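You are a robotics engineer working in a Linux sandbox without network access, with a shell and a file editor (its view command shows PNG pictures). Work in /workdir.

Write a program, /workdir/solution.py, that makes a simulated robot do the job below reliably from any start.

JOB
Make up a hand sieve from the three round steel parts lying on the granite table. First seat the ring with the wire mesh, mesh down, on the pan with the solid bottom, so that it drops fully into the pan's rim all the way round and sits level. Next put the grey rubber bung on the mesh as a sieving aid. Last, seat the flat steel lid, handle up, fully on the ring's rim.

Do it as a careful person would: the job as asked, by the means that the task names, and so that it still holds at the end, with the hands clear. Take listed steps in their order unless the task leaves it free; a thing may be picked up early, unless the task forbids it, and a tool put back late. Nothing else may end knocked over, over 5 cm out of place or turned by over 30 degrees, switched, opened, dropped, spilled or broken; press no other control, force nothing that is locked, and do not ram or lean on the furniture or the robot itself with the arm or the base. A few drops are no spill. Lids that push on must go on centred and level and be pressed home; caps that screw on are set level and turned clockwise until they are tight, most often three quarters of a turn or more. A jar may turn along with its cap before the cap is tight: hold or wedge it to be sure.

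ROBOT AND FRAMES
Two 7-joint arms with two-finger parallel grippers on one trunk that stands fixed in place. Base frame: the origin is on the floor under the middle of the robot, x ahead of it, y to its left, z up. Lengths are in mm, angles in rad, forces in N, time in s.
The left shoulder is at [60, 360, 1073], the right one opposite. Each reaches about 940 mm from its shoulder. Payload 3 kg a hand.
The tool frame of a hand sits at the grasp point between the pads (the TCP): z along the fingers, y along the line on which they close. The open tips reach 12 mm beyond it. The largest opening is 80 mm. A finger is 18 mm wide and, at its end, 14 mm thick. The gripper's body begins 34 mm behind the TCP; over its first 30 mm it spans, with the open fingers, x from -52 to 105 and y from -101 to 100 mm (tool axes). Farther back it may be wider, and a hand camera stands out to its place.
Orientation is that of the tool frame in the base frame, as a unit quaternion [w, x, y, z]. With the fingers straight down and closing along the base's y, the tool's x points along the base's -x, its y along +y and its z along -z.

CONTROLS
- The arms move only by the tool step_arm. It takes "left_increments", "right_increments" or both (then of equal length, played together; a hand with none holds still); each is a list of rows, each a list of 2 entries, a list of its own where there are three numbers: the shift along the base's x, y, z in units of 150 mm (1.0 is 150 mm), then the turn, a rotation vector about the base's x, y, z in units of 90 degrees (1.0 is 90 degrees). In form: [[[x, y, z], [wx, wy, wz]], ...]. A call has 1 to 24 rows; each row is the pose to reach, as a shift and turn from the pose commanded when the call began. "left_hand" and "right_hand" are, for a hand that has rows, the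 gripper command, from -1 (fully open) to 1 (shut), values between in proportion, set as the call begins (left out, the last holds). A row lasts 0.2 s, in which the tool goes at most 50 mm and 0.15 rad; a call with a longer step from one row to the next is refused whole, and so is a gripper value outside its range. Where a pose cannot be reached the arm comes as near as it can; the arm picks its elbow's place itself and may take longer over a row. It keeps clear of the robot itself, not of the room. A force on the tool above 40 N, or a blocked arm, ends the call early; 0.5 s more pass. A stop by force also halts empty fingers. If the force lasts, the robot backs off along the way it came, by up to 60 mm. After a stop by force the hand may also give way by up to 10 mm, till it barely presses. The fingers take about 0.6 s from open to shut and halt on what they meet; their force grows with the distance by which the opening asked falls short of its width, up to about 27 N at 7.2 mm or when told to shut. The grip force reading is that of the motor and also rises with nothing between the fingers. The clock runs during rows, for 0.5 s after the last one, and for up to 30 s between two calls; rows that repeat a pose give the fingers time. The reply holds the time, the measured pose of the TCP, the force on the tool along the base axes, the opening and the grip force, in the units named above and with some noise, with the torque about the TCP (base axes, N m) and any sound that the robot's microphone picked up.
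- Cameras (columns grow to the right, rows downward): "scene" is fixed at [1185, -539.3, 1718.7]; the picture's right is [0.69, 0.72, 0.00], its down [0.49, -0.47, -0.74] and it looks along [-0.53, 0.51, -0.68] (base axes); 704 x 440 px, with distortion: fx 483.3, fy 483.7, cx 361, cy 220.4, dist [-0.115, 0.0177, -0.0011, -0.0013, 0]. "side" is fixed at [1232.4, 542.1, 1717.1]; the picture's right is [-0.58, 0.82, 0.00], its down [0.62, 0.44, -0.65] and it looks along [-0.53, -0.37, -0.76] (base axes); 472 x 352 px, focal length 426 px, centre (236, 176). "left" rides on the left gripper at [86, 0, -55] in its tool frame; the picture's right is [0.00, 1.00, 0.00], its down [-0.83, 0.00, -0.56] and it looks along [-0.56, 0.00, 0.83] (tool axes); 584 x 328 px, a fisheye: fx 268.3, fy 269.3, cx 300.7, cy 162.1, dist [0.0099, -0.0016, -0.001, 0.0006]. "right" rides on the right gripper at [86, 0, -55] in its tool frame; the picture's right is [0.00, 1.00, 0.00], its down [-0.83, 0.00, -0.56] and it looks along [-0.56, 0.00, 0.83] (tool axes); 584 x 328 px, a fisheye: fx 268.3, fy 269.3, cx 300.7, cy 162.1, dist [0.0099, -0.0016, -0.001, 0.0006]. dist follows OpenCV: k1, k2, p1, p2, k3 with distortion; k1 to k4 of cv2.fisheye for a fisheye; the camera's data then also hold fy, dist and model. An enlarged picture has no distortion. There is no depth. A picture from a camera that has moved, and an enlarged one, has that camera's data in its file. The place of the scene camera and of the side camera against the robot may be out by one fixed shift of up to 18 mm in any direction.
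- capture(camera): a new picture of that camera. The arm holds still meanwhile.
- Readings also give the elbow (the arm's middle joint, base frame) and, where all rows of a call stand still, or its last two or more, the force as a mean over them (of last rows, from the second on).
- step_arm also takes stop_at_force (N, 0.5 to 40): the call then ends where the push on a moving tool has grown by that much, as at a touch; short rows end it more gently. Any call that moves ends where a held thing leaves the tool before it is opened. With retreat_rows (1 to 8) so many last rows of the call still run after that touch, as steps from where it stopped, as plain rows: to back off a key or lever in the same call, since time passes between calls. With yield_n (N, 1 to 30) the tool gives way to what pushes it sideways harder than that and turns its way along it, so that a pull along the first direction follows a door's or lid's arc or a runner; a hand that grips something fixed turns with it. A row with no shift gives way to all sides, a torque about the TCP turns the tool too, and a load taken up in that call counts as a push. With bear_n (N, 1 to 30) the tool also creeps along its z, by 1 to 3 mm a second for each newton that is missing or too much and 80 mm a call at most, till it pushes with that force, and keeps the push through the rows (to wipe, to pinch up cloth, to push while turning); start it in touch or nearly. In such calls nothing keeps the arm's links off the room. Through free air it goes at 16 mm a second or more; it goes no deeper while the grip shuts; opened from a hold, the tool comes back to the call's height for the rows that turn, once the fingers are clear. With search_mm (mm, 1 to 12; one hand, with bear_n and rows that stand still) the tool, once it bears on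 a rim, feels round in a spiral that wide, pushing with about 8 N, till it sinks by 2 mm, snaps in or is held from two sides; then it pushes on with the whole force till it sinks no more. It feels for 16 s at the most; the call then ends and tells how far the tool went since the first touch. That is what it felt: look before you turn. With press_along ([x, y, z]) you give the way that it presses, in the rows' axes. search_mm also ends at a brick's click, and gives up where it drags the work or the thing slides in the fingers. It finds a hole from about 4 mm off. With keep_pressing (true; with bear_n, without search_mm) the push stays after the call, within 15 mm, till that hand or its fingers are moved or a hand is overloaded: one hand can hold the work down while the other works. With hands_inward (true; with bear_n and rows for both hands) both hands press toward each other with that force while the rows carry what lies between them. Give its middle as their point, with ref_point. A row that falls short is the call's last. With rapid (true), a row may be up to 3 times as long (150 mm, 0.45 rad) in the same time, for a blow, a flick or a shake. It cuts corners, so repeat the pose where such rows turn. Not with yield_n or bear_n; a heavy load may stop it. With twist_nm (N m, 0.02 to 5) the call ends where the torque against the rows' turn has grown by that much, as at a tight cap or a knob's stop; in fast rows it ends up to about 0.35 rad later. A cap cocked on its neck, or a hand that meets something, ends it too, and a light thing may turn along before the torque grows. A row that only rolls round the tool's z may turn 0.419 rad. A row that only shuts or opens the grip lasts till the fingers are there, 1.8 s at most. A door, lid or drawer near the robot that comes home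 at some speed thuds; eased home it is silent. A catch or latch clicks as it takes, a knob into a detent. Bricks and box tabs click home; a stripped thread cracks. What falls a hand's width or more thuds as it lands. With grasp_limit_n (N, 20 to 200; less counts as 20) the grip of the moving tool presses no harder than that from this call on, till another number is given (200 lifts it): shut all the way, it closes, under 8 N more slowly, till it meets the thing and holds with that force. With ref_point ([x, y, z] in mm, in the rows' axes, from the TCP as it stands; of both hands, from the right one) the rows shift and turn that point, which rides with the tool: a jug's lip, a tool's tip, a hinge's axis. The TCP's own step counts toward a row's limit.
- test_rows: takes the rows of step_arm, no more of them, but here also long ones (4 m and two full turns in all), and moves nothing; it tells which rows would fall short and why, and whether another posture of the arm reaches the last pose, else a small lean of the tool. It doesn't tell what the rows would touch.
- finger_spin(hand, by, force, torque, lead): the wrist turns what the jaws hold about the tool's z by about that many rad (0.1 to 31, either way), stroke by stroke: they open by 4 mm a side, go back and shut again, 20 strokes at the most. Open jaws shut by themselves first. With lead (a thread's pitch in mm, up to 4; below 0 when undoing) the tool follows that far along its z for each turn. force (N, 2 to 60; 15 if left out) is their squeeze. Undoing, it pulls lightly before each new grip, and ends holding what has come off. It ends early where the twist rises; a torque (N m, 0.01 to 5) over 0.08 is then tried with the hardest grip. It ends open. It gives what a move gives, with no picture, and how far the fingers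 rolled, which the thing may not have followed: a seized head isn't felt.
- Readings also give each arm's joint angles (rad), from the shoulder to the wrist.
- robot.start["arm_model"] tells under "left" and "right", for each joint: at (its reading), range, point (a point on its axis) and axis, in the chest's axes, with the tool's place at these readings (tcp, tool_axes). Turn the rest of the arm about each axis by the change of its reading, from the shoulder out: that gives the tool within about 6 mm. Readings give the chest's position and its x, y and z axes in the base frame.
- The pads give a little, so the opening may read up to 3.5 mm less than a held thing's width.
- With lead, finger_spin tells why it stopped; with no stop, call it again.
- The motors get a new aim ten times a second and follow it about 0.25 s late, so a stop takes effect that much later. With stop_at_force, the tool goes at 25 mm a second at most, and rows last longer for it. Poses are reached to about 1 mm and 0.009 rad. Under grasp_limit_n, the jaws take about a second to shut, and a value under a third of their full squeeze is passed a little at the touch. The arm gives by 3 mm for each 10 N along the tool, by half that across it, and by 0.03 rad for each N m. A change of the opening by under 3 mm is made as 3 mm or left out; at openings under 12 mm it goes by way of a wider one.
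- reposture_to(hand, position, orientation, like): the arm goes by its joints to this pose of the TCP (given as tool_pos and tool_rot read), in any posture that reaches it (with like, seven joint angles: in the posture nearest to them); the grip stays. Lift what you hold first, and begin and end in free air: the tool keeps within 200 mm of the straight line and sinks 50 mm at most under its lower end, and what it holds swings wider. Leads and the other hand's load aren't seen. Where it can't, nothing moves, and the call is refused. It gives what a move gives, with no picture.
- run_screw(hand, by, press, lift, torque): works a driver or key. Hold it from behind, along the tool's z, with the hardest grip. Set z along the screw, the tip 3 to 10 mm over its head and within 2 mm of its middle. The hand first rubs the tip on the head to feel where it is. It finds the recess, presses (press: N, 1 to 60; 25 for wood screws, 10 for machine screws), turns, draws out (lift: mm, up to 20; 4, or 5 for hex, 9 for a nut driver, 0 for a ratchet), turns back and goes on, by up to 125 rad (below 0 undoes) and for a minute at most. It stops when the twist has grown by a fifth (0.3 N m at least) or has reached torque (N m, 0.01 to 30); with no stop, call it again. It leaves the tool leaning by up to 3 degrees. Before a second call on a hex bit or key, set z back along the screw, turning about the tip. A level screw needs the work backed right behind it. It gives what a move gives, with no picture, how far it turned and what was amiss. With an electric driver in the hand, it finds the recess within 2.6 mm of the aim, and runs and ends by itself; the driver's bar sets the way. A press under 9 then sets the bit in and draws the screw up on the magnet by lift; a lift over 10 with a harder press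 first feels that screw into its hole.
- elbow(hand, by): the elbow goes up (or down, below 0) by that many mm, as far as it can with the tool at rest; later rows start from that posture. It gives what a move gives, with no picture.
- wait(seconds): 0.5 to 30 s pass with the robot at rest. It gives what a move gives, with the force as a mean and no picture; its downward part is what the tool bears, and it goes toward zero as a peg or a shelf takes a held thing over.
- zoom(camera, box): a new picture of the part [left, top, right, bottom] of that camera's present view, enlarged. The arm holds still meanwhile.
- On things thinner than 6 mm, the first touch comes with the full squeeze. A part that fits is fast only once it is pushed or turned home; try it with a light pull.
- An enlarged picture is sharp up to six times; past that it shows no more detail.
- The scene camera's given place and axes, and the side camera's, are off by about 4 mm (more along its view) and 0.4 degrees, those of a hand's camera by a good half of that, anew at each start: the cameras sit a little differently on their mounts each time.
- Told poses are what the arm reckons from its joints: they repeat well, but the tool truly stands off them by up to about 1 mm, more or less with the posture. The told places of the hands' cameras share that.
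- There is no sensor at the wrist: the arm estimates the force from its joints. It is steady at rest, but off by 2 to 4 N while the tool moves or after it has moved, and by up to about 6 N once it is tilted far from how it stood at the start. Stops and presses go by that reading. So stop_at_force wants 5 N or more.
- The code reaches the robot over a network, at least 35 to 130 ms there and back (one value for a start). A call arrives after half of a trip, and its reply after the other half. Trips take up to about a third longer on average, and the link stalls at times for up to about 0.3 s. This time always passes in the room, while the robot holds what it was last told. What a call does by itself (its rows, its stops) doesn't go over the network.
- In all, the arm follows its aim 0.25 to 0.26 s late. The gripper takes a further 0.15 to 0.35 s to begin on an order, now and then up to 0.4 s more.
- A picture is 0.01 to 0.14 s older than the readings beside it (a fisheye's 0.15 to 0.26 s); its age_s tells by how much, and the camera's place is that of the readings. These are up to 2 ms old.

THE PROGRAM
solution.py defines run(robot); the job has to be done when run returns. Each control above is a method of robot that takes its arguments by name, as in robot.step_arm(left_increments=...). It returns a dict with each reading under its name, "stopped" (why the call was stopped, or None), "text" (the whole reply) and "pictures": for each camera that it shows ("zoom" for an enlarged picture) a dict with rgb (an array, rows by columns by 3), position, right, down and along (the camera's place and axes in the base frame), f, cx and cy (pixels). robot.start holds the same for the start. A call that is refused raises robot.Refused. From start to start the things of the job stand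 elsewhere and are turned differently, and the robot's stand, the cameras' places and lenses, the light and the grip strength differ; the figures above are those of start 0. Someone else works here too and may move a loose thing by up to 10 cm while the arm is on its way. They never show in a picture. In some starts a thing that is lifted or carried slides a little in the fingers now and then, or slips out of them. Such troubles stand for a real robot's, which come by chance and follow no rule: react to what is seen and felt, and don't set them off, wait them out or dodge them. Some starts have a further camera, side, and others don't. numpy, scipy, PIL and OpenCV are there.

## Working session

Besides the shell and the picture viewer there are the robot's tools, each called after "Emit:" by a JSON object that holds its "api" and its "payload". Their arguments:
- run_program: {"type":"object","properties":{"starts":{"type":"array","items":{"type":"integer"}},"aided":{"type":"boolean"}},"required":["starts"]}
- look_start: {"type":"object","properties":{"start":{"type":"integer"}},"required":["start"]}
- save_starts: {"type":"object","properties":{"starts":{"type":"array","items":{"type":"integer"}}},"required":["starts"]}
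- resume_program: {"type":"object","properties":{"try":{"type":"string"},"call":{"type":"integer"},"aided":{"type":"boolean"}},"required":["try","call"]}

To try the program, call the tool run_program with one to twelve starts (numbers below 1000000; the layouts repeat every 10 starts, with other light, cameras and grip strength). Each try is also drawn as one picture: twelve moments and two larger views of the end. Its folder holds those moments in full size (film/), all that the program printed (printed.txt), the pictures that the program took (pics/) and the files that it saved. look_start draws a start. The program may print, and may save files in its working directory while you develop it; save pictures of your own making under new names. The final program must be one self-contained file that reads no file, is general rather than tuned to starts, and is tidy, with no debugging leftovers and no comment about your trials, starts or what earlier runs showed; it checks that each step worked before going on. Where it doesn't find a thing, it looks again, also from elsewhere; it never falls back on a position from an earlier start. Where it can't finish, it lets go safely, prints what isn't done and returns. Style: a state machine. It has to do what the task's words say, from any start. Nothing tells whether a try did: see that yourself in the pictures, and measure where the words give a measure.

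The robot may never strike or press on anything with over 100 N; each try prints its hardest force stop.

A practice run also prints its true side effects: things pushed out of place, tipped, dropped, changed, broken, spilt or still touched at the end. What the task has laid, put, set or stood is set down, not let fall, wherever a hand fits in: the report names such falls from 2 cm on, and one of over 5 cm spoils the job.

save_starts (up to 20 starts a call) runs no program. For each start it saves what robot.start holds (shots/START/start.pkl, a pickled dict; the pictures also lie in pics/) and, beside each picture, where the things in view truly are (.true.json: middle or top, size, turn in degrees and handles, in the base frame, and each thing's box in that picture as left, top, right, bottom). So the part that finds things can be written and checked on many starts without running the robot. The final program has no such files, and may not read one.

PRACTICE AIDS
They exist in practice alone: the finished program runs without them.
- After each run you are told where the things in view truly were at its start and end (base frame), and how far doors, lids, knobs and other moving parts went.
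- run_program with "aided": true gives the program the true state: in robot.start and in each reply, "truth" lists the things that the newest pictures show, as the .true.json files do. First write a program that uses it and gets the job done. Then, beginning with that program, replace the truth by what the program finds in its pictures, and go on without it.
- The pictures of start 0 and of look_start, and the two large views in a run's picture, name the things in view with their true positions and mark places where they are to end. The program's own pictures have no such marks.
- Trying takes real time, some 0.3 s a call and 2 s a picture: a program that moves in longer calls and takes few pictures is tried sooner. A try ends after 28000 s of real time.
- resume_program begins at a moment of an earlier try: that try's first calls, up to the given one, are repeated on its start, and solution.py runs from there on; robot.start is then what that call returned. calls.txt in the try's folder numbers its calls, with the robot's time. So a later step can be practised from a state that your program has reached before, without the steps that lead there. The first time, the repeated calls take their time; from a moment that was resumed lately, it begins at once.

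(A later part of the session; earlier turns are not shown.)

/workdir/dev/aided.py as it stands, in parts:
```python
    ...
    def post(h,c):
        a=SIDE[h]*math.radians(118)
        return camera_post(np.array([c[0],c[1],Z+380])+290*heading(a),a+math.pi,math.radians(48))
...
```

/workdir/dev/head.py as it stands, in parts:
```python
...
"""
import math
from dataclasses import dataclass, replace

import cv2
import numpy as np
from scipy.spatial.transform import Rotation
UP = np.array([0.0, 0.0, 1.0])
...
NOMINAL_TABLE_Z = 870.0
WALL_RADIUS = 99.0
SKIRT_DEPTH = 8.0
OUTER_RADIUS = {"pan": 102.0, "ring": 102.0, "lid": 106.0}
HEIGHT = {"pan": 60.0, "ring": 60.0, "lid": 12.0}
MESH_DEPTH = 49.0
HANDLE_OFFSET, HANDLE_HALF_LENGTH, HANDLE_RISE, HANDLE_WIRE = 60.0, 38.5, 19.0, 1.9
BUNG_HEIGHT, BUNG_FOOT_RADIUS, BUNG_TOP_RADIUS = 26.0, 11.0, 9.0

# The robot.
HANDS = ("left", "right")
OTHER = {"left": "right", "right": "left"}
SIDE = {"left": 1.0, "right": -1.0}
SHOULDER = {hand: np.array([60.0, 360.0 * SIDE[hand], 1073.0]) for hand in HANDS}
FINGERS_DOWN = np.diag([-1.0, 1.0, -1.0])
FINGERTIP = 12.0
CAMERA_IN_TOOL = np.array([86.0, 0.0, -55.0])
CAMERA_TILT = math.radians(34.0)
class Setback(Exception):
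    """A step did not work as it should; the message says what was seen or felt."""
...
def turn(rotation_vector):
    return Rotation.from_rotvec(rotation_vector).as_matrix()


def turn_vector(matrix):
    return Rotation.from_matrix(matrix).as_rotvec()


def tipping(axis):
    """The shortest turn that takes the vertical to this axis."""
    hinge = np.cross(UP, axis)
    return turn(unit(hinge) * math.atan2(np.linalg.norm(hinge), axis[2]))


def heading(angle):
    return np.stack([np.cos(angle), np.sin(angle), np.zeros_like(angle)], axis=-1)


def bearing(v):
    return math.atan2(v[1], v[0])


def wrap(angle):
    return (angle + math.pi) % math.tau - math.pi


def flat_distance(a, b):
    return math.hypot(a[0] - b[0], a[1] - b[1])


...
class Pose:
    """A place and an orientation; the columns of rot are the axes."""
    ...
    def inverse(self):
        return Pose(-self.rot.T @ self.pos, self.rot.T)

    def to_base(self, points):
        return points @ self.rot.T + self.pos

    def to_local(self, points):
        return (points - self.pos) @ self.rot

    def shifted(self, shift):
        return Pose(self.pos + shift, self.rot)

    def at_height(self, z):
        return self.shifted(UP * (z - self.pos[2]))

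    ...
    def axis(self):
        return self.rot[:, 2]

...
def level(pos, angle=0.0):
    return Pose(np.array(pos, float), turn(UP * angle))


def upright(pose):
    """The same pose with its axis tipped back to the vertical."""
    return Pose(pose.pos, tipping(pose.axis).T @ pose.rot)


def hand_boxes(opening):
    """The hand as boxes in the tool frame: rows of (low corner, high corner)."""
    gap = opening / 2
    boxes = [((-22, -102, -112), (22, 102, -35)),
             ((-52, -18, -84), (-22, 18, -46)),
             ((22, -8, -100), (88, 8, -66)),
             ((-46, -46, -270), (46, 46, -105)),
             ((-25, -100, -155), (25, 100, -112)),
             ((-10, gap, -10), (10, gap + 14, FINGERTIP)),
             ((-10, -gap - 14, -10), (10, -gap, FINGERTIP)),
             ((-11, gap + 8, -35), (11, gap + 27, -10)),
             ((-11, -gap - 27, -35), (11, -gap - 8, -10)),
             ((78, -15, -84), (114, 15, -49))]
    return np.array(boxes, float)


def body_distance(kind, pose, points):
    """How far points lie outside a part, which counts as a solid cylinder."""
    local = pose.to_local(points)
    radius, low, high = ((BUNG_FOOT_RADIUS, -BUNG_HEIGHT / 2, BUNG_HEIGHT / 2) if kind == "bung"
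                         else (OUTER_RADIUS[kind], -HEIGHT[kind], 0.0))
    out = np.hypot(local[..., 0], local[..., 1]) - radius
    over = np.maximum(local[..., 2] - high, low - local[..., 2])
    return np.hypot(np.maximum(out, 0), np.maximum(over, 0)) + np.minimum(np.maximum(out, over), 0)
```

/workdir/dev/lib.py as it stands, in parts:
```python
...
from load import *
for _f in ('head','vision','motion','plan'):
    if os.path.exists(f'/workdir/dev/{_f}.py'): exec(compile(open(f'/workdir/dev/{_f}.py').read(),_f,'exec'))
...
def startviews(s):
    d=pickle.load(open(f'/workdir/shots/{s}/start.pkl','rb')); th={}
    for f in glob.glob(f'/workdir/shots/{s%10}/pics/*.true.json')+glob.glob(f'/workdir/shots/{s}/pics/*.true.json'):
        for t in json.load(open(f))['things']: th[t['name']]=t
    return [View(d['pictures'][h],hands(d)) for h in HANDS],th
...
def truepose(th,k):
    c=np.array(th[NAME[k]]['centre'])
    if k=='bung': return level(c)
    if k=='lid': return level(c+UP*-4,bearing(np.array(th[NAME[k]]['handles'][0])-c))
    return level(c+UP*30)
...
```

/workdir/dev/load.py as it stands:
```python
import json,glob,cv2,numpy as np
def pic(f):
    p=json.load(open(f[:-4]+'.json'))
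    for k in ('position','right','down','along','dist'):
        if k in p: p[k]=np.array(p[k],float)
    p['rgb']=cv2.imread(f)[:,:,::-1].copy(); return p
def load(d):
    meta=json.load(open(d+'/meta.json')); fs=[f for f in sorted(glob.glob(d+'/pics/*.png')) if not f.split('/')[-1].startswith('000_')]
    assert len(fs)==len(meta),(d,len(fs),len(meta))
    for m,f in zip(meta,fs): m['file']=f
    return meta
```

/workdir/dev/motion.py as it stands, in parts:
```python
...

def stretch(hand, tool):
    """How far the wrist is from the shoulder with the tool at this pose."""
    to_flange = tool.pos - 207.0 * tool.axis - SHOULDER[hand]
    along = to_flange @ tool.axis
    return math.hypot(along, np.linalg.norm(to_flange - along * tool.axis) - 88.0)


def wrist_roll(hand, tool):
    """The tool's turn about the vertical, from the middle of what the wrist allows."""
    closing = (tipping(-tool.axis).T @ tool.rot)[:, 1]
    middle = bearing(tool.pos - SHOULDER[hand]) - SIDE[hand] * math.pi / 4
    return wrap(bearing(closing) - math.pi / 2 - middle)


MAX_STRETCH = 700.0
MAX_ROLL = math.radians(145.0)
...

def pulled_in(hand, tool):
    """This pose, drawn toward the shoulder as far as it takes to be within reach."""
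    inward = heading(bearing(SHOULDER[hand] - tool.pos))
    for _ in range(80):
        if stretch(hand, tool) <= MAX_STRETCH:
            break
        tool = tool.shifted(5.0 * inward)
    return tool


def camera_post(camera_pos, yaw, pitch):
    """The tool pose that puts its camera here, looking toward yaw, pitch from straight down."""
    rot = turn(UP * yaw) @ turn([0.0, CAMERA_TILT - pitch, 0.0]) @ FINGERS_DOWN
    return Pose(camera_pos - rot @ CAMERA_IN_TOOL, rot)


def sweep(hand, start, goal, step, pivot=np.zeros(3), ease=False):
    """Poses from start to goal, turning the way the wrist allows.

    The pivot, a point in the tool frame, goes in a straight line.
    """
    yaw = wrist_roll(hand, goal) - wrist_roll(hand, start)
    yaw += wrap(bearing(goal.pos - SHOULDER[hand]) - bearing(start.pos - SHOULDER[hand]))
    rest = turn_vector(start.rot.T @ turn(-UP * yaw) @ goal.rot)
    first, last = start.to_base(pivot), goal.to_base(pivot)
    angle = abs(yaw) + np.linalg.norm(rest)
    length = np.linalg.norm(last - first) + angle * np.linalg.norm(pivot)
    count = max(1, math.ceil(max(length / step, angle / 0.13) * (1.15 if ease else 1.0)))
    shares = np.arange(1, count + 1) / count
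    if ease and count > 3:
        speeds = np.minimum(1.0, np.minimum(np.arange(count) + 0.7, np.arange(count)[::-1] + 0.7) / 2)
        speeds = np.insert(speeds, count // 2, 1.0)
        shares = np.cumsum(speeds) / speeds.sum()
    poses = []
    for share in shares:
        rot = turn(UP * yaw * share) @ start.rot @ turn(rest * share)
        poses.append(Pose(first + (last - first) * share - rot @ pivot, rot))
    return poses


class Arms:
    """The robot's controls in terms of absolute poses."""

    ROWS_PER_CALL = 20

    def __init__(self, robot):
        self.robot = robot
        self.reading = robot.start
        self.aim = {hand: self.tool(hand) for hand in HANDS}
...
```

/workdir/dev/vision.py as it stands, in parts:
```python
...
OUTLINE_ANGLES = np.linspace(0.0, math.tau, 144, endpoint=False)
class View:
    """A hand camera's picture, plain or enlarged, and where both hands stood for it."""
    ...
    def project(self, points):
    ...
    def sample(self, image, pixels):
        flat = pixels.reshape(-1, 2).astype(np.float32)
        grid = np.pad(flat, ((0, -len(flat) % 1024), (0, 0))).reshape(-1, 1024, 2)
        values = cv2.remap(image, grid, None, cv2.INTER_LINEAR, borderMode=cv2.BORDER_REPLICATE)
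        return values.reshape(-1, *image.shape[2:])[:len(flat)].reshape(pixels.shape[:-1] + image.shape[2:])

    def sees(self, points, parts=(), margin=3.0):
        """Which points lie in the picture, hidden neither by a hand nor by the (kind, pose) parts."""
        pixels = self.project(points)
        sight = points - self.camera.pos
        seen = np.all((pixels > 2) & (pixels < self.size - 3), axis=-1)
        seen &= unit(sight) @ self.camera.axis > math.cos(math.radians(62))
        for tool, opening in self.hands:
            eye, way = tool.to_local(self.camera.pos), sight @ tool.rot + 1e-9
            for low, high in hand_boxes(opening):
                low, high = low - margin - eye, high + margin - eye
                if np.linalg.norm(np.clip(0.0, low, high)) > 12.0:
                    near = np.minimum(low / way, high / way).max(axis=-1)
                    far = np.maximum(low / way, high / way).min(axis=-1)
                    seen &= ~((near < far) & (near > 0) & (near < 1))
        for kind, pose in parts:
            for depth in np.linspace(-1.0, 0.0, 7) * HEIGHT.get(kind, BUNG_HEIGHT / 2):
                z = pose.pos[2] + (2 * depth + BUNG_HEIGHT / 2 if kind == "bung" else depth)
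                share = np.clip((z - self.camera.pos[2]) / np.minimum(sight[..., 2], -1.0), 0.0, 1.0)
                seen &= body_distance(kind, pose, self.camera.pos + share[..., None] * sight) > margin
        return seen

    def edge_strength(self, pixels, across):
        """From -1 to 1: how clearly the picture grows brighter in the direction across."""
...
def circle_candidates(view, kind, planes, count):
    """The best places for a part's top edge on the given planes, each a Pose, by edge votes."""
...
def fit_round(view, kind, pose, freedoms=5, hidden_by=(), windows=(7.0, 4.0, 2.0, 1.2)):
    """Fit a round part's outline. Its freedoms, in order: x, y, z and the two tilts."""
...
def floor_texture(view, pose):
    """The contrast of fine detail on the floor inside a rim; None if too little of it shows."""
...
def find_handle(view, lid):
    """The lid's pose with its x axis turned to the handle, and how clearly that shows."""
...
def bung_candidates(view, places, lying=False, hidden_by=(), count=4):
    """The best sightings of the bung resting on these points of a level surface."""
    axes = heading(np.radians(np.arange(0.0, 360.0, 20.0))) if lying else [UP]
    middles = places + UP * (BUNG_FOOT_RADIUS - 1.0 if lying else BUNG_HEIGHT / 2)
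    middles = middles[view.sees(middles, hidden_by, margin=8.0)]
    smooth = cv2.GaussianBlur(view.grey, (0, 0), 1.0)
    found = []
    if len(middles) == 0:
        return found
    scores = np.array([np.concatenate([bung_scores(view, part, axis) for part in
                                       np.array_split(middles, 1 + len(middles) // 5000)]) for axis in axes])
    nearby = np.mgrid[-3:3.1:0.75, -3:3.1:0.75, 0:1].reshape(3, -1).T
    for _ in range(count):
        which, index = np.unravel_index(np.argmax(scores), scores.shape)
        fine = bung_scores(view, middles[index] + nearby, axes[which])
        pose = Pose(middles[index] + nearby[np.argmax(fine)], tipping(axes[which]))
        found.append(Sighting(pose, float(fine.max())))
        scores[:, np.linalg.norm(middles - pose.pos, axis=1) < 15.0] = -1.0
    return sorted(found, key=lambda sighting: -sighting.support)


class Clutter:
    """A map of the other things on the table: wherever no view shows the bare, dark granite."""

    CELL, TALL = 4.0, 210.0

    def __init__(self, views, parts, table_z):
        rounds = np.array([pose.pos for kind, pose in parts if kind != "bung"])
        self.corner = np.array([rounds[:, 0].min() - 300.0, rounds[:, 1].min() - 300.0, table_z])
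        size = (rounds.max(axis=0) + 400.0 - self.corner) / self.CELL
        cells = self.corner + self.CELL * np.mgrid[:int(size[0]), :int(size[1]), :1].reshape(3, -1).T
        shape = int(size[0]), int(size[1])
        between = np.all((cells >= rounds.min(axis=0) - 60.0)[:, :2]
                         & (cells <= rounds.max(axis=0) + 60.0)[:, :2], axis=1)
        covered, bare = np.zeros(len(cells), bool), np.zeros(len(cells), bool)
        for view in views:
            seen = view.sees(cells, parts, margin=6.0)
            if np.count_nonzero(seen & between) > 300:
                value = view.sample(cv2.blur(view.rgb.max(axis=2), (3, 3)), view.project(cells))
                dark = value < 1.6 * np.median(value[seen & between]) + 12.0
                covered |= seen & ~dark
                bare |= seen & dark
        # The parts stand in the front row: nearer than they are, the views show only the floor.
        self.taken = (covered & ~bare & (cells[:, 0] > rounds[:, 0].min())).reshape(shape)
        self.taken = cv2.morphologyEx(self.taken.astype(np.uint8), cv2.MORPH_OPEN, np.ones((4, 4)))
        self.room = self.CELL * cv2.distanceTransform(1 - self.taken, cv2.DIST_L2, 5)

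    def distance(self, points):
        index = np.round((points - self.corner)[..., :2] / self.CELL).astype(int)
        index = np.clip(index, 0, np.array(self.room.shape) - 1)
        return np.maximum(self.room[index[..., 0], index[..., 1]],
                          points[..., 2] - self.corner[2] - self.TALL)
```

View /workdir/v/c.png

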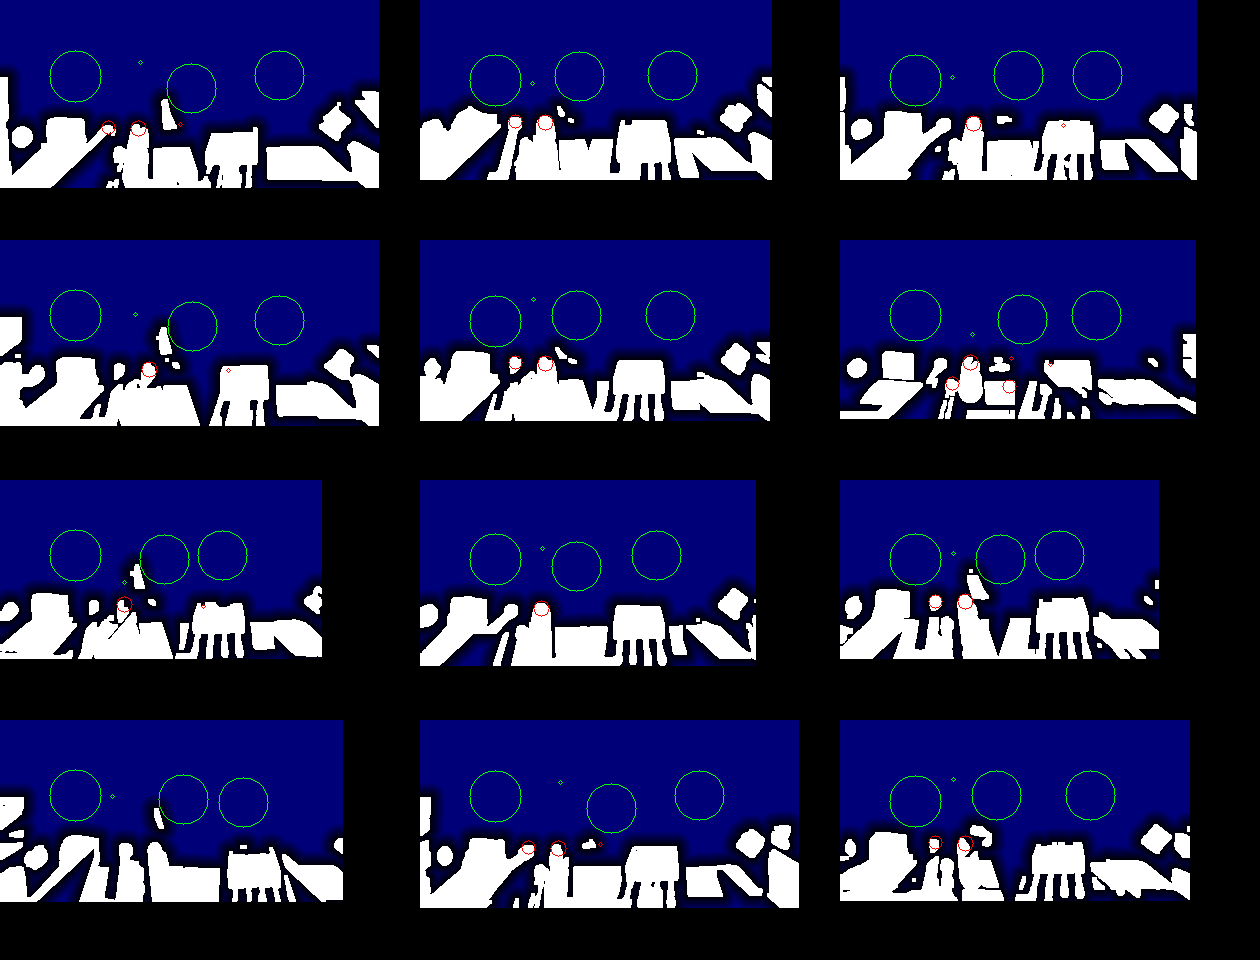

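```bash
cd /workdir/dev; python3 - <<'E'
import re
h=open('head.py').read()
h=h.replace('''import math
from dataclasses import dataclass, replace
''','''import math
from dataclasses import dataclass
from enum import Enum
from itertools import product
''')
h=h.replace('''OUTER_RADIUS = {"pan": 102.0, "ring": 102.0, "lid": 106.0}
HEIGHT = {"pan": 60.0, "ring": 60.0, "lid": 12.0}
''','''RADIUS = {"pan": 102.0, "ring": 102.0, "lid": 106.0, "bung": 11.0}
HEIGHT = {"pan": 60.0, "ring": 60.0, "lid": 12.0, "bung": 26.0}
BASE = {"ring": "pan", "bung": "ring", "lid": "ring"}
''')
h=h.replace('''BUNG_HEIGHT, BUNG_FOOT_RADIUS, BUNG_TOP_RADIUS = 26.0, 11.0, 9.0
''','''BUNG_TOP_RADIUS = 9.0
''')
h=h.replace('''    return Rotation.from_rotvec(rotation_vector).as_matrix()''','''    return cv2.Rodrigues(np.array(rotation_vector, float))[0]''')
h=h.replace('''    hinge = np.cross(UP, axis)
''','''    hinge = np.array([-axis[1], axis[0], 0.0])
''')
h=h.replace('''    return np.stack([np.cos(angle), np.sin(angle), np.zeros_like(angle)], axis=-1)''','''    return np.array([np.cos(angle), np.sin(angle), np.zeros_like(angle)]).T''')
i=h.index('def upright(pose)'); j=h.index('def hand_boxes')
h=h[:i]+'''def angle_between(a, b):
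    """The size of the turn from one pose to another."""
    return math.acos(min(1.0, max(-1.0, ((a.rot * b.rot).sum() - 1.0) / 2)))


'''+h[j:]
i=h.index('def body_distance')
h=h[:i]+'''def span(kind):
    """Where a part begins and ends along its axis."""
    return (-HEIGHT[kind] / 2, HEIGHT[kind] / 2) if kind == "bung" else (-HEIGHT[kind], 0.0)


def lowest(kind, pose):
    """The height of a part's lowest point."""
    return (pose.pos[2] + min(end * pose.axis[2] for end in span(kind))
            - RADIUS[kind] * math.sin(pose.tilt))


def body_distance(kind, pose, points, hollow=False):
    """How far points lie outside a part, taken as a solid cylinder or, if hollow, as a bowl."""
    local, (low, high) = pose.to_local(points), span(kind)
    radius, z = np.hypot(local[..., 0], local[..., 1]), local[..., 2]
    out, over = radius - RADIUS[kind], np.maximum(z - high, low - z)
    if hollow and kind in ("pan", "ring"):
        out = np.maximum(out, np.minimum(WALL_RADIUS - 2.0 - radius, z + MESH_DEPTH))
    return np.hypot(np.maximum(out, 0), np.maximum(over, 0)) + np.minimum(np.maximum(out, over), 0)

'''
open('head.py','w').write(h)

v=open('vision.py').read()
i=v.index('        for kind, pose in parts:\n            for depth'); j=v.index('        return seen\n')
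v=v[:i]+'''        for kind, pose in parts:
            eye, way = pose.to_local(self.camera.pos), sight @ pose.rot + 1e-9
            ends = (np.array(span(kind)) + (-margin, margin) - eye[2]) / way[..., 2:]
            enter, leave = np.clip(ends.min(axis=-1), 0, 1), np.clip(ends.max(axis=-1), 0, 1)
            closest = np.clip(-(way[..., :2] @ eye[:2]) / (way[..., :2] ** 2).sum(axis=-1), enter, leave)
            passes = np.linalg.norm(eye[:2] + closest[..., None] * way[..., :2], axis=-1)
            seen &= (enter == leave) | (passes > RADIUS[kind] + margin)
'''+v[j:]
v=v.replace("    smooth = cv2.GaussianBlur(view.grey, (0, 0), 1.0)\n    found = []","    found = []")
v=v.replace('BUNG_FOOT_RADIUS','RADIUS["bung"]').replace('BUNG_HEIGHT','HEIGHT["bung"]')
i=v.index('class Clutter')
v=v[:i]+'''class Clutter:
    """A map of the other things on the table: where the views don't show the bare, dark granite."""

    CELL, TALL = 4.0, 210.0
    CORNER, SHAPE = np.array([400.0, -800.0, 0.0]), (200, 400)

    def __init__(self):
        self.covered, self.bare = np.zeros(self.SHAPE), np.zeros(self.SHAPE)
        self.room = np.full(self.SHAPE, 1000.0)
        self.top = 0.0

    def add(self, view, parts, table_z):
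        cells = self.CELL * np.mgrid[:self.SHAPE[0], :self.SHAPE[1], :1][..., 0].transpose(1, 2, 0)
        cells += self.CORNER + UP * table_z
        seen = view.sees(cells, parts, margin=6.0)
        beside = np.min([np.linalg.norm((cells - pose.pos)[..., :2], axis=-1) - RADIUS[kind]
                         for kind, pose in parts], axis=0) < 60.0
        if np.count_nonzero(seen & beside) < 300:
            return
        value = view.sample(cv2.blur(view.rgb.max(axis=2), (3, 3)), view.project(cells))
        dark = value < 1.6 * np.median(value[seen & beside]) + 12.0
        # The parts stand in the front row: nearer than they are, the views show only the floor.
        self.covered += seen & ~dark & (cells[..., 0] > min(pose.pos[0] for _, pose in parts))
        self.bare += seen & dark
        taken = (self.covered > 2 * self.bare).astype(np.uint8)
        taken = cv2.morphologyEx(taken, cv2.MORPH_OPEN, np.ones((5, 5)))
        self.room = self.CELL * (cv2.distanceTransform(1 - taken, cv2.DIST_L2, 5)
                                 - cv2.distanceTransform(taken, cv2.DIST_L2, 5))
        self.top = table_z + self.TALL

    def distance(self, points):
        index = np.round((points - self.CORNER)[..., :2] / self.CELL).astype(int)
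        index = np.clip(index, 0, np.array(self.SHAPE) - 1)
        return np.maximum(self.room[index[..., 0], index[..., 1]], points[..., 2] - self.top)

'''
open('vision.py','w').write(v)

m=open('motion.py').read()
i=m.index('MAX_STRETCH = 700.0'); j=m.index('def sweep')
m=m[:i]+'''def pulled_in(hand, tool):
    """This pose, drawn toward the shoulder as far as it takes to be within reach."""
    inward = heading(bearing(SHOULDER[hand] - tool.pos))
    for _ in range(4):
        tool = tool.shifted(inward * max(0.0, stretch(hand, tool) - MAX_STRETCH))
    return tool


def attitude(yaw, lean=0.0, sideways=0.0):
    """Fingers down, turned by yaw; then leaning ahead about the closing line, or sideways."""
    return turn(UP * yaw) @ turn([sideways, 0.0, 0.0]) @ turn([0.0, -lean, 0.0]) @ FINGERS_DOWN


def camera_post(camera_pos, yaw, pitch):
    """The tool pose that puts its camera here, looking toward yaw, pitch from straight down."""
    rot = attitude(yaw, pitch - CAMERA_TILT)
    return Pose(camera_pos - rot @ CAMERA_IN_TOOL, rot)


'''+m[j:]
m=m.replace('''def stretch(hand, tool):''','''MAX_STRETCH = 708.0
MAX_ROLL = math.radians(145.0)


def stretch(hand, tool):''')
i=m.index('def sweep'); j=m.index('class Arms')
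m=m[:i]+'''def sweep(hand, start, goal, step, pivot=np.zeros(3), bow=0.0):
    """Poses from start to goal, turning the way the wrist allows and easing in and out.

    The pivot, a point in the tool frame, goes in a line that bows so far toward the robot.
    """
    yaw = wrist_roll(hand, goal) - wrist_roll(hand, start)
    yaw += wrap(bearing(goal.pos - SHOULDER[hand]) - bearing(start.pos - SHOULDER[hand]))
    rest = turn_vector(start.rot.T @ turn(-UP * yaw) @ goal.rot)
    first, last = start.to_base(pivot), goal.to_base(pivot)
    angle = abs(yaw) + np.linalg.norm(rest)
    length = np.linalg.norm(last - first) + angle * np.linalg.norm(pivot) + 2.0 * bow
    speeds = np.ones(max(1, math.ceil(max(length / step, angle / 0.13))))
    if length > 60.0:
        speeds = np.concatenate([[0.35, 0.7], speeds[1:], [0.7, 0.35]])
    poses = []
    for share in np.cumsum(speeds) / speeds.sum():
        rot = turn(UP * yaw * share) @ start.rot @ turn(rest * share)
        place = first + (last - first) * share - (bow * math.sin(math.pi * share), 0.0, 0.0)
        poses.append(Pose(place - rot @ pivot, rot))
    return poses


class Arms:
    """The robot's controls in terms of absolute poses."""

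    ROWS_PER_CALL = 24

    def __init__(self, robot):
        self.robot = robot
        self.reading = robot.start
        self.aim = {hand: self.tool(hand) for hand in HANDS}

    def _call(self, control, **arguments):
        try:
            return getattr(self.robot, control)(**arguments)
        except self.robot.Refused as refusal:
            raise Setback(f"{control} was refused: {refusal}") from refusal

    def tool(self, hand):
        w, x, y, z = self.reading[hand + "_tool_rot"]
        return Pose(np.array(self.reading[hand + "_tool_pos"], float),
                    Rotation.from_quat([x, y, z, w]).as_matrix())

    def opening(self, hand):
        return self.reading[hand + "_gripper_width"]

    def route(self, hand, goals, step=35.0, **options):
        """The way from the present aim through the goals, kept within reach."""
        poses, start = [], self.aim[hand]
        for goal in goals:
            poses += sweep(hand, start, goal, step, **options)
            start = goal
        return [pulled_in(hand, pose) for pose in poses]

    def play(self, routes, openings=None, **options):
        """Follow the routes, one for each hand named. Returns why it stopped early, or None."""
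        count = max(len(route) for route in routes.values())
        routes = {hand: route + route[-1:] * (count - len(route)) for hand, route in routes.items()}
        for first in range(0, count, self.ROWS_PER_CALL):
            pieces = {hand: route[first:first + self.ROWS_PER_CALL] for hand, route in routes.items()}
            arguments = dict(options)
            for hand, poses in pieces.items():
                aim = self.aim[hand]
                arguments[hand + "_increments"] = [
                    [((pose.pos - aim.pos) / 150.0).tolist(),
                     (turn_vector(pose.rot @ aim.rot.T) / (math.pi / 2)).tolist()] for pose in poses]
                if openings and hand in openings:
                    arguments[hand + "_hand"] = 1.0 - openings[hand] / 40.0
            self.reading = self._call("step_arm", **arguments)
            stopped = self.reading["stopped"]
            for hand, poses in pieces.items():
                aim, tool = poses[-1], self.tool(hand)
                missed = np.linalg.norm(tool.pos - aim.pos) > 8.0 or angle_between(tool, aim) > 0.06
                self.aim[hand] = tool if self.reading["stopped"] or missed else aim
                if missed and not stopped:
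                    stopped = f"the {hand} arm fell short of its goal"
            if stopped:
                return stopped
        return None

    def follow(self, routes, openings=None):
        """Follow the routes to their ends and come to rest there."""
        stopped = self.play({hand: route + route[-1:] for hand, route in routes.items()}, openings)
        if stopped:
            raise Setback(stopped)

    def move(self, hand, *goals, **options):
        self.follow({hand: self.route(hand, goals, **options)})

    def feel(self, hand, goal, step, force):
        """Creep toward the goal. Returns why it stopped before it, or None."""
        return self.play({hand: sweep(hand, self.aim[hand], goal, step)}, stop_at_force=force)

    def set_fingers(self, hand, opening):
        self.play({hand: [self.aim[hand]] * 4}, {hand: opening})

    def _view(self, picture):
        return View(picture, [(self.tool(hand), self.opening(hand)) for hand in HANDS])

    def look(self, hand):
        return self._view(self._call("capture", camera=hand)["pictures"][hand])

    def enlarge(self, hand, view, middle, radius, half_height):
        """A closer view of an upright cylinder of space, from where the hand took this view."""
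        circle = middle + radius * heading(OUTLINE_ANGLES)
        pixels = view.project(np.concatenate([circle - UP * half_height, circle + UP * half_height]))
        low = np.clip(pixels.min(axis=0), 0, view.size - 40)
        high = np.clip(pixels.max(axis=0), low + 40, view.size)
        box = [int(edge) for edge in (*low, *high)]
        return self._view(self._call("zoom", camera=hand, box=box)["pictures"]["zoom"])

'''
open('motion.py','w').write(m)
E
cat > scene.py <<'E'

# ------------------------------------------------------------------------------------- scene

MESH_TEXTURE = 0.025
MIN_SUPPORT = 0.8
MIN_BUNG_SUPPORT = 0.6


def seat_rise(kind):
    """How far a seated part's origin lies above its base's."""
    return HEIGHT[kind] - SKIRT_DEPTH


def seat_error(kind, pose, base):
    """How a part misses its seat: (offset sideways, widest gap round the rim)."""
    local = base.inverse() @ pose
    return math.hypot(*local.pos[:2]), local.pos[2] - seat_rise(kind) + WALL_RADIUS * local.tilt


def disc(middle, radius, spacing):
    """A grid of points on a level disc."""
    grid = np.mgrid[-radius:radius:spacing, -radius:radius:spacing, 0:1].reshape(3, -1).T
    return middle + grid[np.linalg.norm(grid, axis=1) < radius]


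class Scene:
    """What is known of the table: its height, where the parts lie, and the other things."""

    def __init__(self):
        self.parts = {}
        self.clutter = Clutter()
        self.heights = []

    @property
    def table_z(self):
        return float(np.median(self.heights)) if self.heights else NOMINAL_TABLE_Z

    def without(self, *kinds):
        return [(kind, pose) for kind, pose in self.parts.items() if kind not in kinds]

    def map_clutter(self, view):
        self.clutter.add(view, self.without(), self.table_z)

    def rest_heights(self, kind):
        """The heights at which a round part can lie level: on the table, and in its seat."""
        heights = [self.table_z + HEIGHT[kind]]
        if kind != "pan":
            heights.append(self.rest_heights(BASE[kind])[-1] + seat_rise(kind))
        return heights

    def is_seated(self, kind):
        pose = self.parts[kind]
        return pose.tilt < 0.01 and abs(pose.pos[2] - self.rest_heights(kind)[-1]) < 15.0

    def _level_planes(self, kind):
        heights = self.rest_heights(kind)
        if not self.heights:
            heights = heights[0] + np.arange(-40.0, 41.0, 20.0)
        return [level([700.0, 0.0, height]) for height in heights]

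    def _sloping_planes(self, kind):
        """Planes for a part that has come to lie on its base, or to lean on it."""
        if BASE.get(kind) not in self.parts:
            return []
        base = self.parts[BASE[kind]]
        return [Pose(base.pos + UP * (HEIGHT[kind] / math.cos(tilt) + WALL_RADIUS * math.tan(tilt) + rise),
                     tipping(UP + math.tan(tilt) * heading(angle)))
                for tilt, angle, rise in product((0.12, 0.3, 0.48, 0.66), TURNS[::2], (-15.0, 5.0))]

    def _could_be(self, kind, view, pose):
        """Whether a circle seen there can be this part: by its look, and by how it would rest."""
        others = self.without(kind, "bung")
        clear = lowest(kind, pose) - self.table_z
        on_another = any(flat_distance(pose.pos, other.pos) < 2.1 * RADIUS[kind] for _, other in others)
        if self.heights and (clear < -18.0 or clear > 18.0 and not on_another) or pose.tilt > 0.9:
            return False
        if any(body_distance(name, other, pose.pos - 5.0 * pose.axis) < -8.0 for name, other in others):
            return False
        texture = floor_texture(view, pose)
        if texture is None:
            return kind in self.parts and flat_distance(pose.pos, self.parts[kind].pos) < 15.0
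        return (texture > MESH_TEXTURE) == (kind == "ring")

    def find_round(self, kind, views):
        """Look for the pan, the ring or the lid. Returns the view that shows it best, or None."""
        hidden_by = [part for part in self.without(kind, "bung") if part[0] != BASE.get(kind)]
        known = [self.parts[kind]] if kind in self.parts else []
        for planes, count in (self._level_planes(kind), 6), (self._sloping_planes(kind), 2):
            found = []
            for view in views:
                for seed in known + circle_candidates(view, kind, planes, count)[:30]:
                    sighting = fit_round(view, kind, seed, 5, hidden_by)
                    if sighting.support >= MIN_SUPPORT and self._could_be(kind, view, sighting.pose):
                        distance = np.linalg.norm(sighting.pose.pos - view.camera.pos)
                        found.append((sighting.support - distance / 2000.0, sighting.pose, view))
            if found:
                _, pose, view = max(found, key=lambda item: item[0])
                self.record(kind, find_handle(view, pose).pose if kind == "lid" else pose)
                return view
        return None

    def record(self, kind, pose):
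        """Note a round part's measured pose, made exact where it plainly lies level."""
        resting = [height for height in self.rest_heights(kind) if abs(height - pose.pos[2]) < 15.0]
        if pose.tilt < 0.03 and (resting or not self.heights):
            self.heights.append(self.table_z + pose.pos[2] - (resting or self.rest_heights(kind))[0])
            height = min(self.rest_heights(kind), key=lambda rest: abs(rest - pose.pos[2]))
            pose = level(pose.pos, bearing(pose.rot[:, 0]) if kind == "lid" else 0.0).at_height(height)
        self.parts[kind] = pose
        if kind == "ring" and self.is_seated("ring"):
            self.parts["pan"] = pose.shifted(-UP * seat_rise("ring"))

    def bung_places(self, middle, radius):
        """The points within this radius on which the bung could rest: table, lid or mesh."""
        places = disc(middle * (1, 1, 0) + UP * self.table_z, radius, 3.0)
        for kind, pose in sorted(self.without("bung"), key=lambda part: part[1].pos[2]):
            distance = np.linalg.norm((places - pose.pos)[:, :2], axis=1)
            top = distance < RADIUS[kind] - (0.0 if kind == "lid" else 14.0)
            places[top, 2] = pose.pos[2] - (0.0 if kind == "lid" else MESH_DEPTH)
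            places = places[top | (distance > RADIUS[kind] + 8.0)]
        return places

    def bung_on_mesh(self):
        return ("bung" in self.parts and
                flat_distance(self.parts["bung"].pos, self.parts["ring"].pos) < WALL_RADIUS)

E
cat > plan.py <<'E'

# ---------------------------------------------------------------------------------- planning

TURNS = np.radians(np.arange(0.0, 360.0, 15.0))
LEANS = np.linspace(-0.6, 0.6, 9)
OPENING = {"ring": 36.0, "bung": 48.0, "lid": 26.0}
LOOK_RISE = {"ring": 90.0, "bung": 80.0, "lid": 110.0}
CARRY_RISE = {"ring": SKIRT_DEPTH + 22.0, "bung": MESH_DEPTH + 20.0, "lid": SKIRT_DEPTH + 22.0}
RING_GRIP_DEPTH = 20.0


@dataclass(frozen=True)
class Plan:
    """Which hand takes a part: the tool's pose on the part, where it takes it and sets it down."""
    hand: str
    grip: Pose
    pick: Pose
    drop: Pose


def watch_post(hand, base):
    """Where a hand's camera watches the base from its own side."""
    angle = SIDE[hand] * math.radians(118.0)
    place = base.pos * (1, 1, 0) + 290.0 * heading(angle) + UP * 1250.0
    return camera_post(place, angle + math.pi, math.radians(50.0))


def crowding(hand, tool, base):
    """How far a hand at this pose intrudes on the other hand's watch post."""
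    wrist = tool.pos - 200.0 * tool.axis
    return max(0.0, 240.0 - flat_distance(wrist, watch_post(OTHER[hand], base).pos))


def hand_points(opening):
    """Points all over the hand's surface, in the tool frame."""
    points = []
    for low, high in hand_boxes(opening):
        ticks = [np.linspace(a, b, 2 + int((b - a) / 16.0)) for a, b in zip(low, high)]
        grid = np.stack(np.meshgrid(*ticks), axis=-1).reshape(-1, 3)
        points.append(grid[np.any((grid == low) | (grid == high), axis=1)])
    return np.concatenate(points)


def fingertip_depth(rot, opening):
    """How far the fingers' lowest corner lies under the TCP."""
    return np.abs(rot[2]) @ (9.0, opening / 2 + 14.0, FINGERTIP)


def picks(kind, pose):
    """The ways to take a part, as (cost, tool pose)."""
    if kind == "ring":
        for angle, flip in product(TURNS, (-1, 1)):
            place = WALL_RADIUS * heading(angle) - RING_GRIP_DEPTH * UP
            yield 0.0, pose @ Pose(place, attitude(angle + flip * math.pi / 2))
    elif kind == "lid":
        # Pads that hold the handle's corner, bar and leg together, keep the lid from drooping.
        for flip, corner, lean in product((-1, 1), (-1, 1), LEANS):
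            rot = attitude(flip * math.pi / 2, lean)
            place = np.array([HANDLE_OFFSET, corner * (HANDLE_HALF_LENGTH - 5.0), HANDLE_RISE - 3.0])
            place += rot[:, 2] * (fingertip_depth(rot, OPENING[kind]) - place[2]) / rot[2, 2]
            yield 5.0 * abs(lean), pose @ Pose(place, rot)
    else:
        standing = pose.tilt < math.pi / 4
        yaws = TURNS if standing else bearing(pose.axis) + np.array([0.0, math.pi])
        for yaw, lean, sideways in product(yaws, LEANS, (-0.24, -0.12, 0.0, 0.12, 0.24)):
            rot = attitude(yaw, lean, sideways)
            tool = Pose(pose.pos + (UP * 5.0 if standing else 0.0) - 6.0 * rot[:, 2], rot)
            floor = lowest(kind, pose) + 3.0 + fingertip_depth(rot, OPENING[kind])
            yield 3.0 * abs(lean) + 12.0 * abs(sideways), tool.at_height(max(tool.pos[2], floor))


def drops(kind, hand, grip, base):
    """The ways to set a part down on its base with this grip, as (cost, tool pose)."""
    if kind != "bung":
        for angle in TURNS:
            yield 0.0, level(base.pos + UP * seat_rise(kind), angle) @ grip
        return
    inward = heading(bearing(SHOULDER[hand] - base.pos))
    for yaw, lean in product(TURNS[::2], LEANS[2:-2]):
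        bung = Pose(np.zeros(3), attitude(yaw, lean)) @ grip.inverse()
        bung = Pose(base.pos - UP * (MESH_DEPTH + lowest(kind, Pose(np.zeros(3), bung.rot))), bung.rot)
        cost, tool = 3.0 * min(bung.tilt, math.pi / 2 - bung.tilt), bung @ grip
        for offset, short in product((0.0, 25.0, 45.0, 60.0), (0.0, 6.0, 12.0)):
            yield cost + offset / 40.0 + short / 4.0, tool.shifted(offset * inward + short * UP)


def cheapest(options, extra_cost, count=1):
    """The few best of the (cost, option) pairs, once the dearer extra cost is added to each."""
    best = []
    for cost, option in sorted(options, key=lambda pair: pair[0]):
        if cost >= (best[-1][0] if len(best) == count else math.inf):
            break
        best = sorted(best + [(cost + extra_cost(option), option)], key=lambda pair: pair[0])[:count]
    return [pair for pair in best if pair[0] < math.inf]


class Planner:
    """Chooses how to handle one part, by reach, by room, and by what has failed before."""

    def __init__(self, scene, kind, failed):
        self.scene, self.kind, self.failed = scene, kind, failed
        self.points = hand_points(OPENING[kind])

    @property
    def base(self):
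        return self.scene.parts[BASE[self.kind]]

    def _arm_cost(self, hand, tool, rise, before):
        """The cost of a pose to the arm, which comes from before and has to rise above it."""
        reach = max(stretch(hand, tool), stretch(hand, tool.shifted(UP * rise)))
        if reach > MAX_STRETCH or abs(roll := wrist_roll(hand, tool)) > MAX_ROLL:
            return math.inf
        tried = sum(np.linalg.norm(tool.pos - pose.pos) < 30.0 and angle_between(tool, pose) < 0.3
                    for pose in self.failed)
        return (max(0.0, reach - 680.0) / 12.0 + 2.0 * max(0.0, abs(roll) - 1.9) + 4.0 * tried
                + 0.4 * abs(roll - wrist_roll(hand, before)))

    def _clutter_cost(self, points):
        return 1.5 * (max(0.0, 25.0 - self.scene.clutter.distance(points).min()) / 10.0) ** 2

    def _room_cost(self, tool, worked_on, ignored):
        """The cost of what stands close to the hand. It may come near the part worked on."""
        points, body = tool.to_base(self.points), self.points[:, 2] < -34.0
        cost = self._clutter_cost(points)
        rooms = [(points[body, 2].min() - self.scene.table_z, 20.0)]
        for kind, pose in self.scene.without(*ignored):
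            tested = points[body] if kind == self.kind else points
            rooms.append((body_distance(kind, pose, tested, hollow=True).min(),
                          8.0 if kind in worked_on else 25.0))
        for room, wanted in rooms:
            cost += 6.0 * max(0.0, 1.0 - room / wanted) ** 2 if room > 0.25 * wanted else math.inf
        return cost

    def best_drop(self, hand, grip, before):
        """The best (cost, tool pose) for setting the part down, or None."""
        options = [(cost + self._arm_cost(hand, tool, CARRY_RISE[self.kind], before), tool)
                   for cost, tool in drops(self.kind, hand, grip, self.base)]
        best = cheapest(options, lambda tool: crowding(hand, tool, self.base) / 30.0 + self._room_cost(
            tool, ("ring", "pan"), (self.kind, "bung")))
        return best[0] if best else None

    def best_plan(self, aims):
        pose, plans = self.scene.parts[self.kind], []
        ways = list(picks(self.kind, pose))
        for hand in HANDS:
            options = [(cost + self._arm_cost(hand, tool, 30.0, aims[hand]), tool) for cost, tool in ways]
            for cost, pick in cheapest(options, lambda tool: self._room_cost(tool, (self.kind,), ()),
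                                       count=4 if self.kind == "bung" else 24):
                grip = pose.inverse() @ pick
                if drop := self.best_drop(hand, grip, pick):
                    crossing = max(0.0, SIDE[hand] * (self.base.pos[1] - pose.pos[1])) / 50.0
                    plans.append((cost + drop[0] + crossing, Plan(hand, grip, pick, drop[1])))
        if not plans:
            raise Setback(f"no hand has the reach and the room to take the {self.kind} to its place")
        return min(plans, key=lambda pair: pair[0])[1]

    def carrying_route(self, arms, plan, goal):
        """The way for the hand and its load, bowed clear of the things behind the parts."""
        load = plan.grip.inverse()
        edge = load.to_base(RADIUS[self.kind] * heading(TURNS) + UP * span(self.kind)[0])
        points = np.concatenate([self.points, edge])
        routes = {bow: arms.route(plan.hand, [goal], 25.0, pivot=load.pos, bow=bow)
                  for bow in (0.0, 15.0, 30.0, 45.0, 60.0)}
        return routes[min(routes, key=lambda bow: bow / 60.0 + max(
            self._clutter_cost(pose.to_base(points)) for pose in routes[bow][len(routes[bow]) // 6:]))]

E
sed -i "s/('head','vision','motion','plan')/('head','vision','motion','scene','plan')/" lib.py
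cat > t5.py <<'E'
from lib import *
def desc(hand,t): 
    a=t.axis; return f"{np.round(t.pos).astype(int)} yaw{math.degrees(wrap(bearing(t.rot[:,1])-math.pi/2)):.0f} tilt{math.degrees(t.tilt):.0f} s{stretch(hand,t):.0f} r{math.degrees(wrist_roll(hand,t)):.0f}"
for s in range(int(sys.argv[1]),int(sys.argv[2])):
    V,th=startviews(s); S=Scene(); t0=time.time()
    for k in ('ring','pan','lid'):
        ok=S.find_round(k,V)
        if not ok: print(s,k,'NOT FOUND'); continue
        e=S.parts[k].pos-truepose(th,k).pos
        if np.abs(e).max()>7: print(s,k,'err',e.round(1))
    S.parts['bung']=truepose(th,'bung')
    for v in V: S.map_clutter(v)
    print(s,f'table {S.table_z:.1f} {time.time()-t0:.1f}s')
    aims={h:camera_post(np.array([520,SIDE[h]*230,1250.]),0,math.radians(28)) for h in HANDS}
    for k in ('ring','bung','lid'):
        t0=time.time()
        try: p=Planner(S,k,[]).best_plan(aims)
        except Setback as e: print('  ',e); continue
        pts=p.pick.to_base(hand_points(OPENING[k]))
        room=min(body_distance(q,ps,pts,True).min() for q,ps in S.without(k))
        print(f'   {k} {p.hand} {desc(p.hand,p.pick)} room{room:.0f}/{S.clutter.distance(pts).min():.0f} -> {desc(p.hand,p.drop)} {time.time()-t0:.1f}s')
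        if k=='ring': S.record('ring',S.parts['pan'].shifted(UP*52))
        if k=='bung': S.parts['bung']=p.drop@p.grip.inverse()
        aims={p.hand:p.drop,OTHER[p.hand]:watch_post(OTHER[p.hand],S.parts['pan'])}
E
python3 t5.py 0 10
```

```text
0 ring err [-7.   0.2  6.8]
0 pan err [-6.5 -1.1  7.5]
0 lid err [-6.9  3.7  8.1]
0 table 878.1 1.5s
   ring left [667 527 917] yaw30 tilt0 s544 r60 room244/181 -> [771 189 969] yaw-0 tilt0 s651 r59 0.1s
   bung right [ 673 -115  894] yaw45 tilt0 s573 r-22 room69/109 -> [730  64 967] yaw30 tilt17 s651 r-47 0.3s
   lid right [ 715 -440  904] yaw24 tilt17 s523 r-14 room338/80 -> [ 754   23 1008] yaw15 tilt17 s658 r-59 0.0s
1 table 872.3 1.5s
   ring left [697 477 912] yaw30 tilt0 s561 r65 room263/173 -> [752 112 964] yaw-0 tilt0 s655 r65 0.0s
   bung right [ 784 -171  894] yaw75 tilt0 s661 r15 room30/37 -> [730   0 961] yaw90 tilt9 s664 r17 0.2s
   lid right [ 733 -262  898] yaw0 tilt9 s625 r-53 room72/86 -> [ 769  -54 1001] yaw165 tilt9 s673 r97 0.1s
2 table 870.5 1.5s
   ring left [667 422 910] yaw15 tilt0 s524 r54 room210/154 -> [715 102 962] yaw-15 tilt0 s624 r52 0.1s
   bung right [ 701 -255  894] yaw75 tilt0 s562 r21 room24/61 -> [690   4 959] yaw90 tilt9 s630 r15 0.4s
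   lid right [ 647 -432  896] yaw86 tilt9 s503 r48 room274/86 -> [ 707  -61 1000] yaw165 tilt9 s614 r95 0.1s
3 table 873.1 1.4s
   ring left [689 487 913] yaw30 tilt0 s556 r64 room236/169 -> [763 152 965] yaw-0 tilt0 s652 r61 0.0s
   bung right [ 720 -173  894] yaw45 tilt0 s599 r-16 room66/52 -> [722  31 962] yaw0 tilt9 s660 r-76 0.4s
   lid right [ 777 -373  898] yaw-86 tilt9 s628 r-130 room199/8 -> [ 703   20 1002] yaw90 tilt9 s656 r14 0.1s
4 table 870.6 1.5s
   ring left [672 420 912] yaw15 tilt0 s529 r54 room261/146 -> [720  50 963] yaw-15 tilt0 s648 r55 0.0s
   bung right [ 633 -217  894] yaw75 tilt0 s503 r16 room28/133 -> [694 -47 959] yaw90 tilt9 s612 r19 0.4s
   lid right [ 682 -308  896] yaw-0 tilt9 s569 r-50 room58/93 -> [ 711 -112 1000] yaw165 tilt9 s597 r99 0.1s
5 table 873.5 1.5s
   ring left [595 469 911] yaw30 tilt0 s460 r64 room189/161 -> [662 180 964] yaw-0 tilt0 s549 r62 0.1s
   bung right [ 726 -114  894] yaw135 tilt0 s623 r70 room45/18 -> [662  80 961] yaw120 tilt9 s662 r39 0.5s
   lid right [ 612 -405  899] yaw0 tilt9 s500 r-40 room283/92 -> [ 662   12 1002] yaw30 tilt9 s668 r-47 0.1s
6 table 873.4 1.5s
   ring left [712 367 912] yaw15 tilt0 s566 r59 room125/168 -> [755 139 965] yaw0 tilt0 s649 r63 0.0s
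   bung right [ 845 -121  896] yaw75 tilt22 s666 r15 room20/-8 -> [735  28 965] yaw90 tilt9 s682 r15 0.3s
   lid right [ 677 -356  897] yaw-24 tilt0 s530 r-69 room198/160 -> [ 722  -20 1001] yaw0 tilt0 s670 r-72 0.1s
7 table 873.9 1.5s
   ring left [624 476 913] yaw30 tilt0 s491 r63 room215/177 -> [718 166 965] yaw-0 tilt0 s606 r61 0.0s
   bung right [648 -68 894] yaw60 tilt17 s521 r-11 room13/124 -> [697  53 962] yaw90 tilt9 s661 r12 0.6s
   lid right [ 662 -193  899] yaw-5 tilt9 s568 r-65 room60/109 -> [ 735    0 1003] yaw165 tilt9 s667 r92 0.1s
8 table 870.5 1.5s
   ring left [669 351 910] yaw15 tilt0 s523 r61 room133/148 -> [719 117 962] yaw0 tilt0 s622 r65 0.1s
   bung right [ 694 -165  894] yaw75 tilt0 s576 r13 room29/32 -> [719  16 959] yaw90 tilt9 s661 r15 0.4s
   lid right [ 682 -261  895] yaw1 tilt0 s543 r-53 room75/87 -> [684 -41 998] yaw120 tilt0 s626 r48 0.1s
9 lid err [-9.  -0.2  5.3]
9 table 875.3 1.4s
   ring left [729 323 913] yaw15 tilt0 s584 r63 room130/158 -> [736  86 966] yaw0 tilt0 s649 r67 0.0s
   bung right [ 730 -292  894] yaw60 tilt0 s586 r9 room24/66 -> [736 -15 963] yaw90 tilt9 s664 r18 0.2s
   lid right [ 679 -383  899] yaw2 tilt0 s533 r-41 room168/144 -> [ 687  -61 1003] yaw105 tilt0 s622 r34 0.1s
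```

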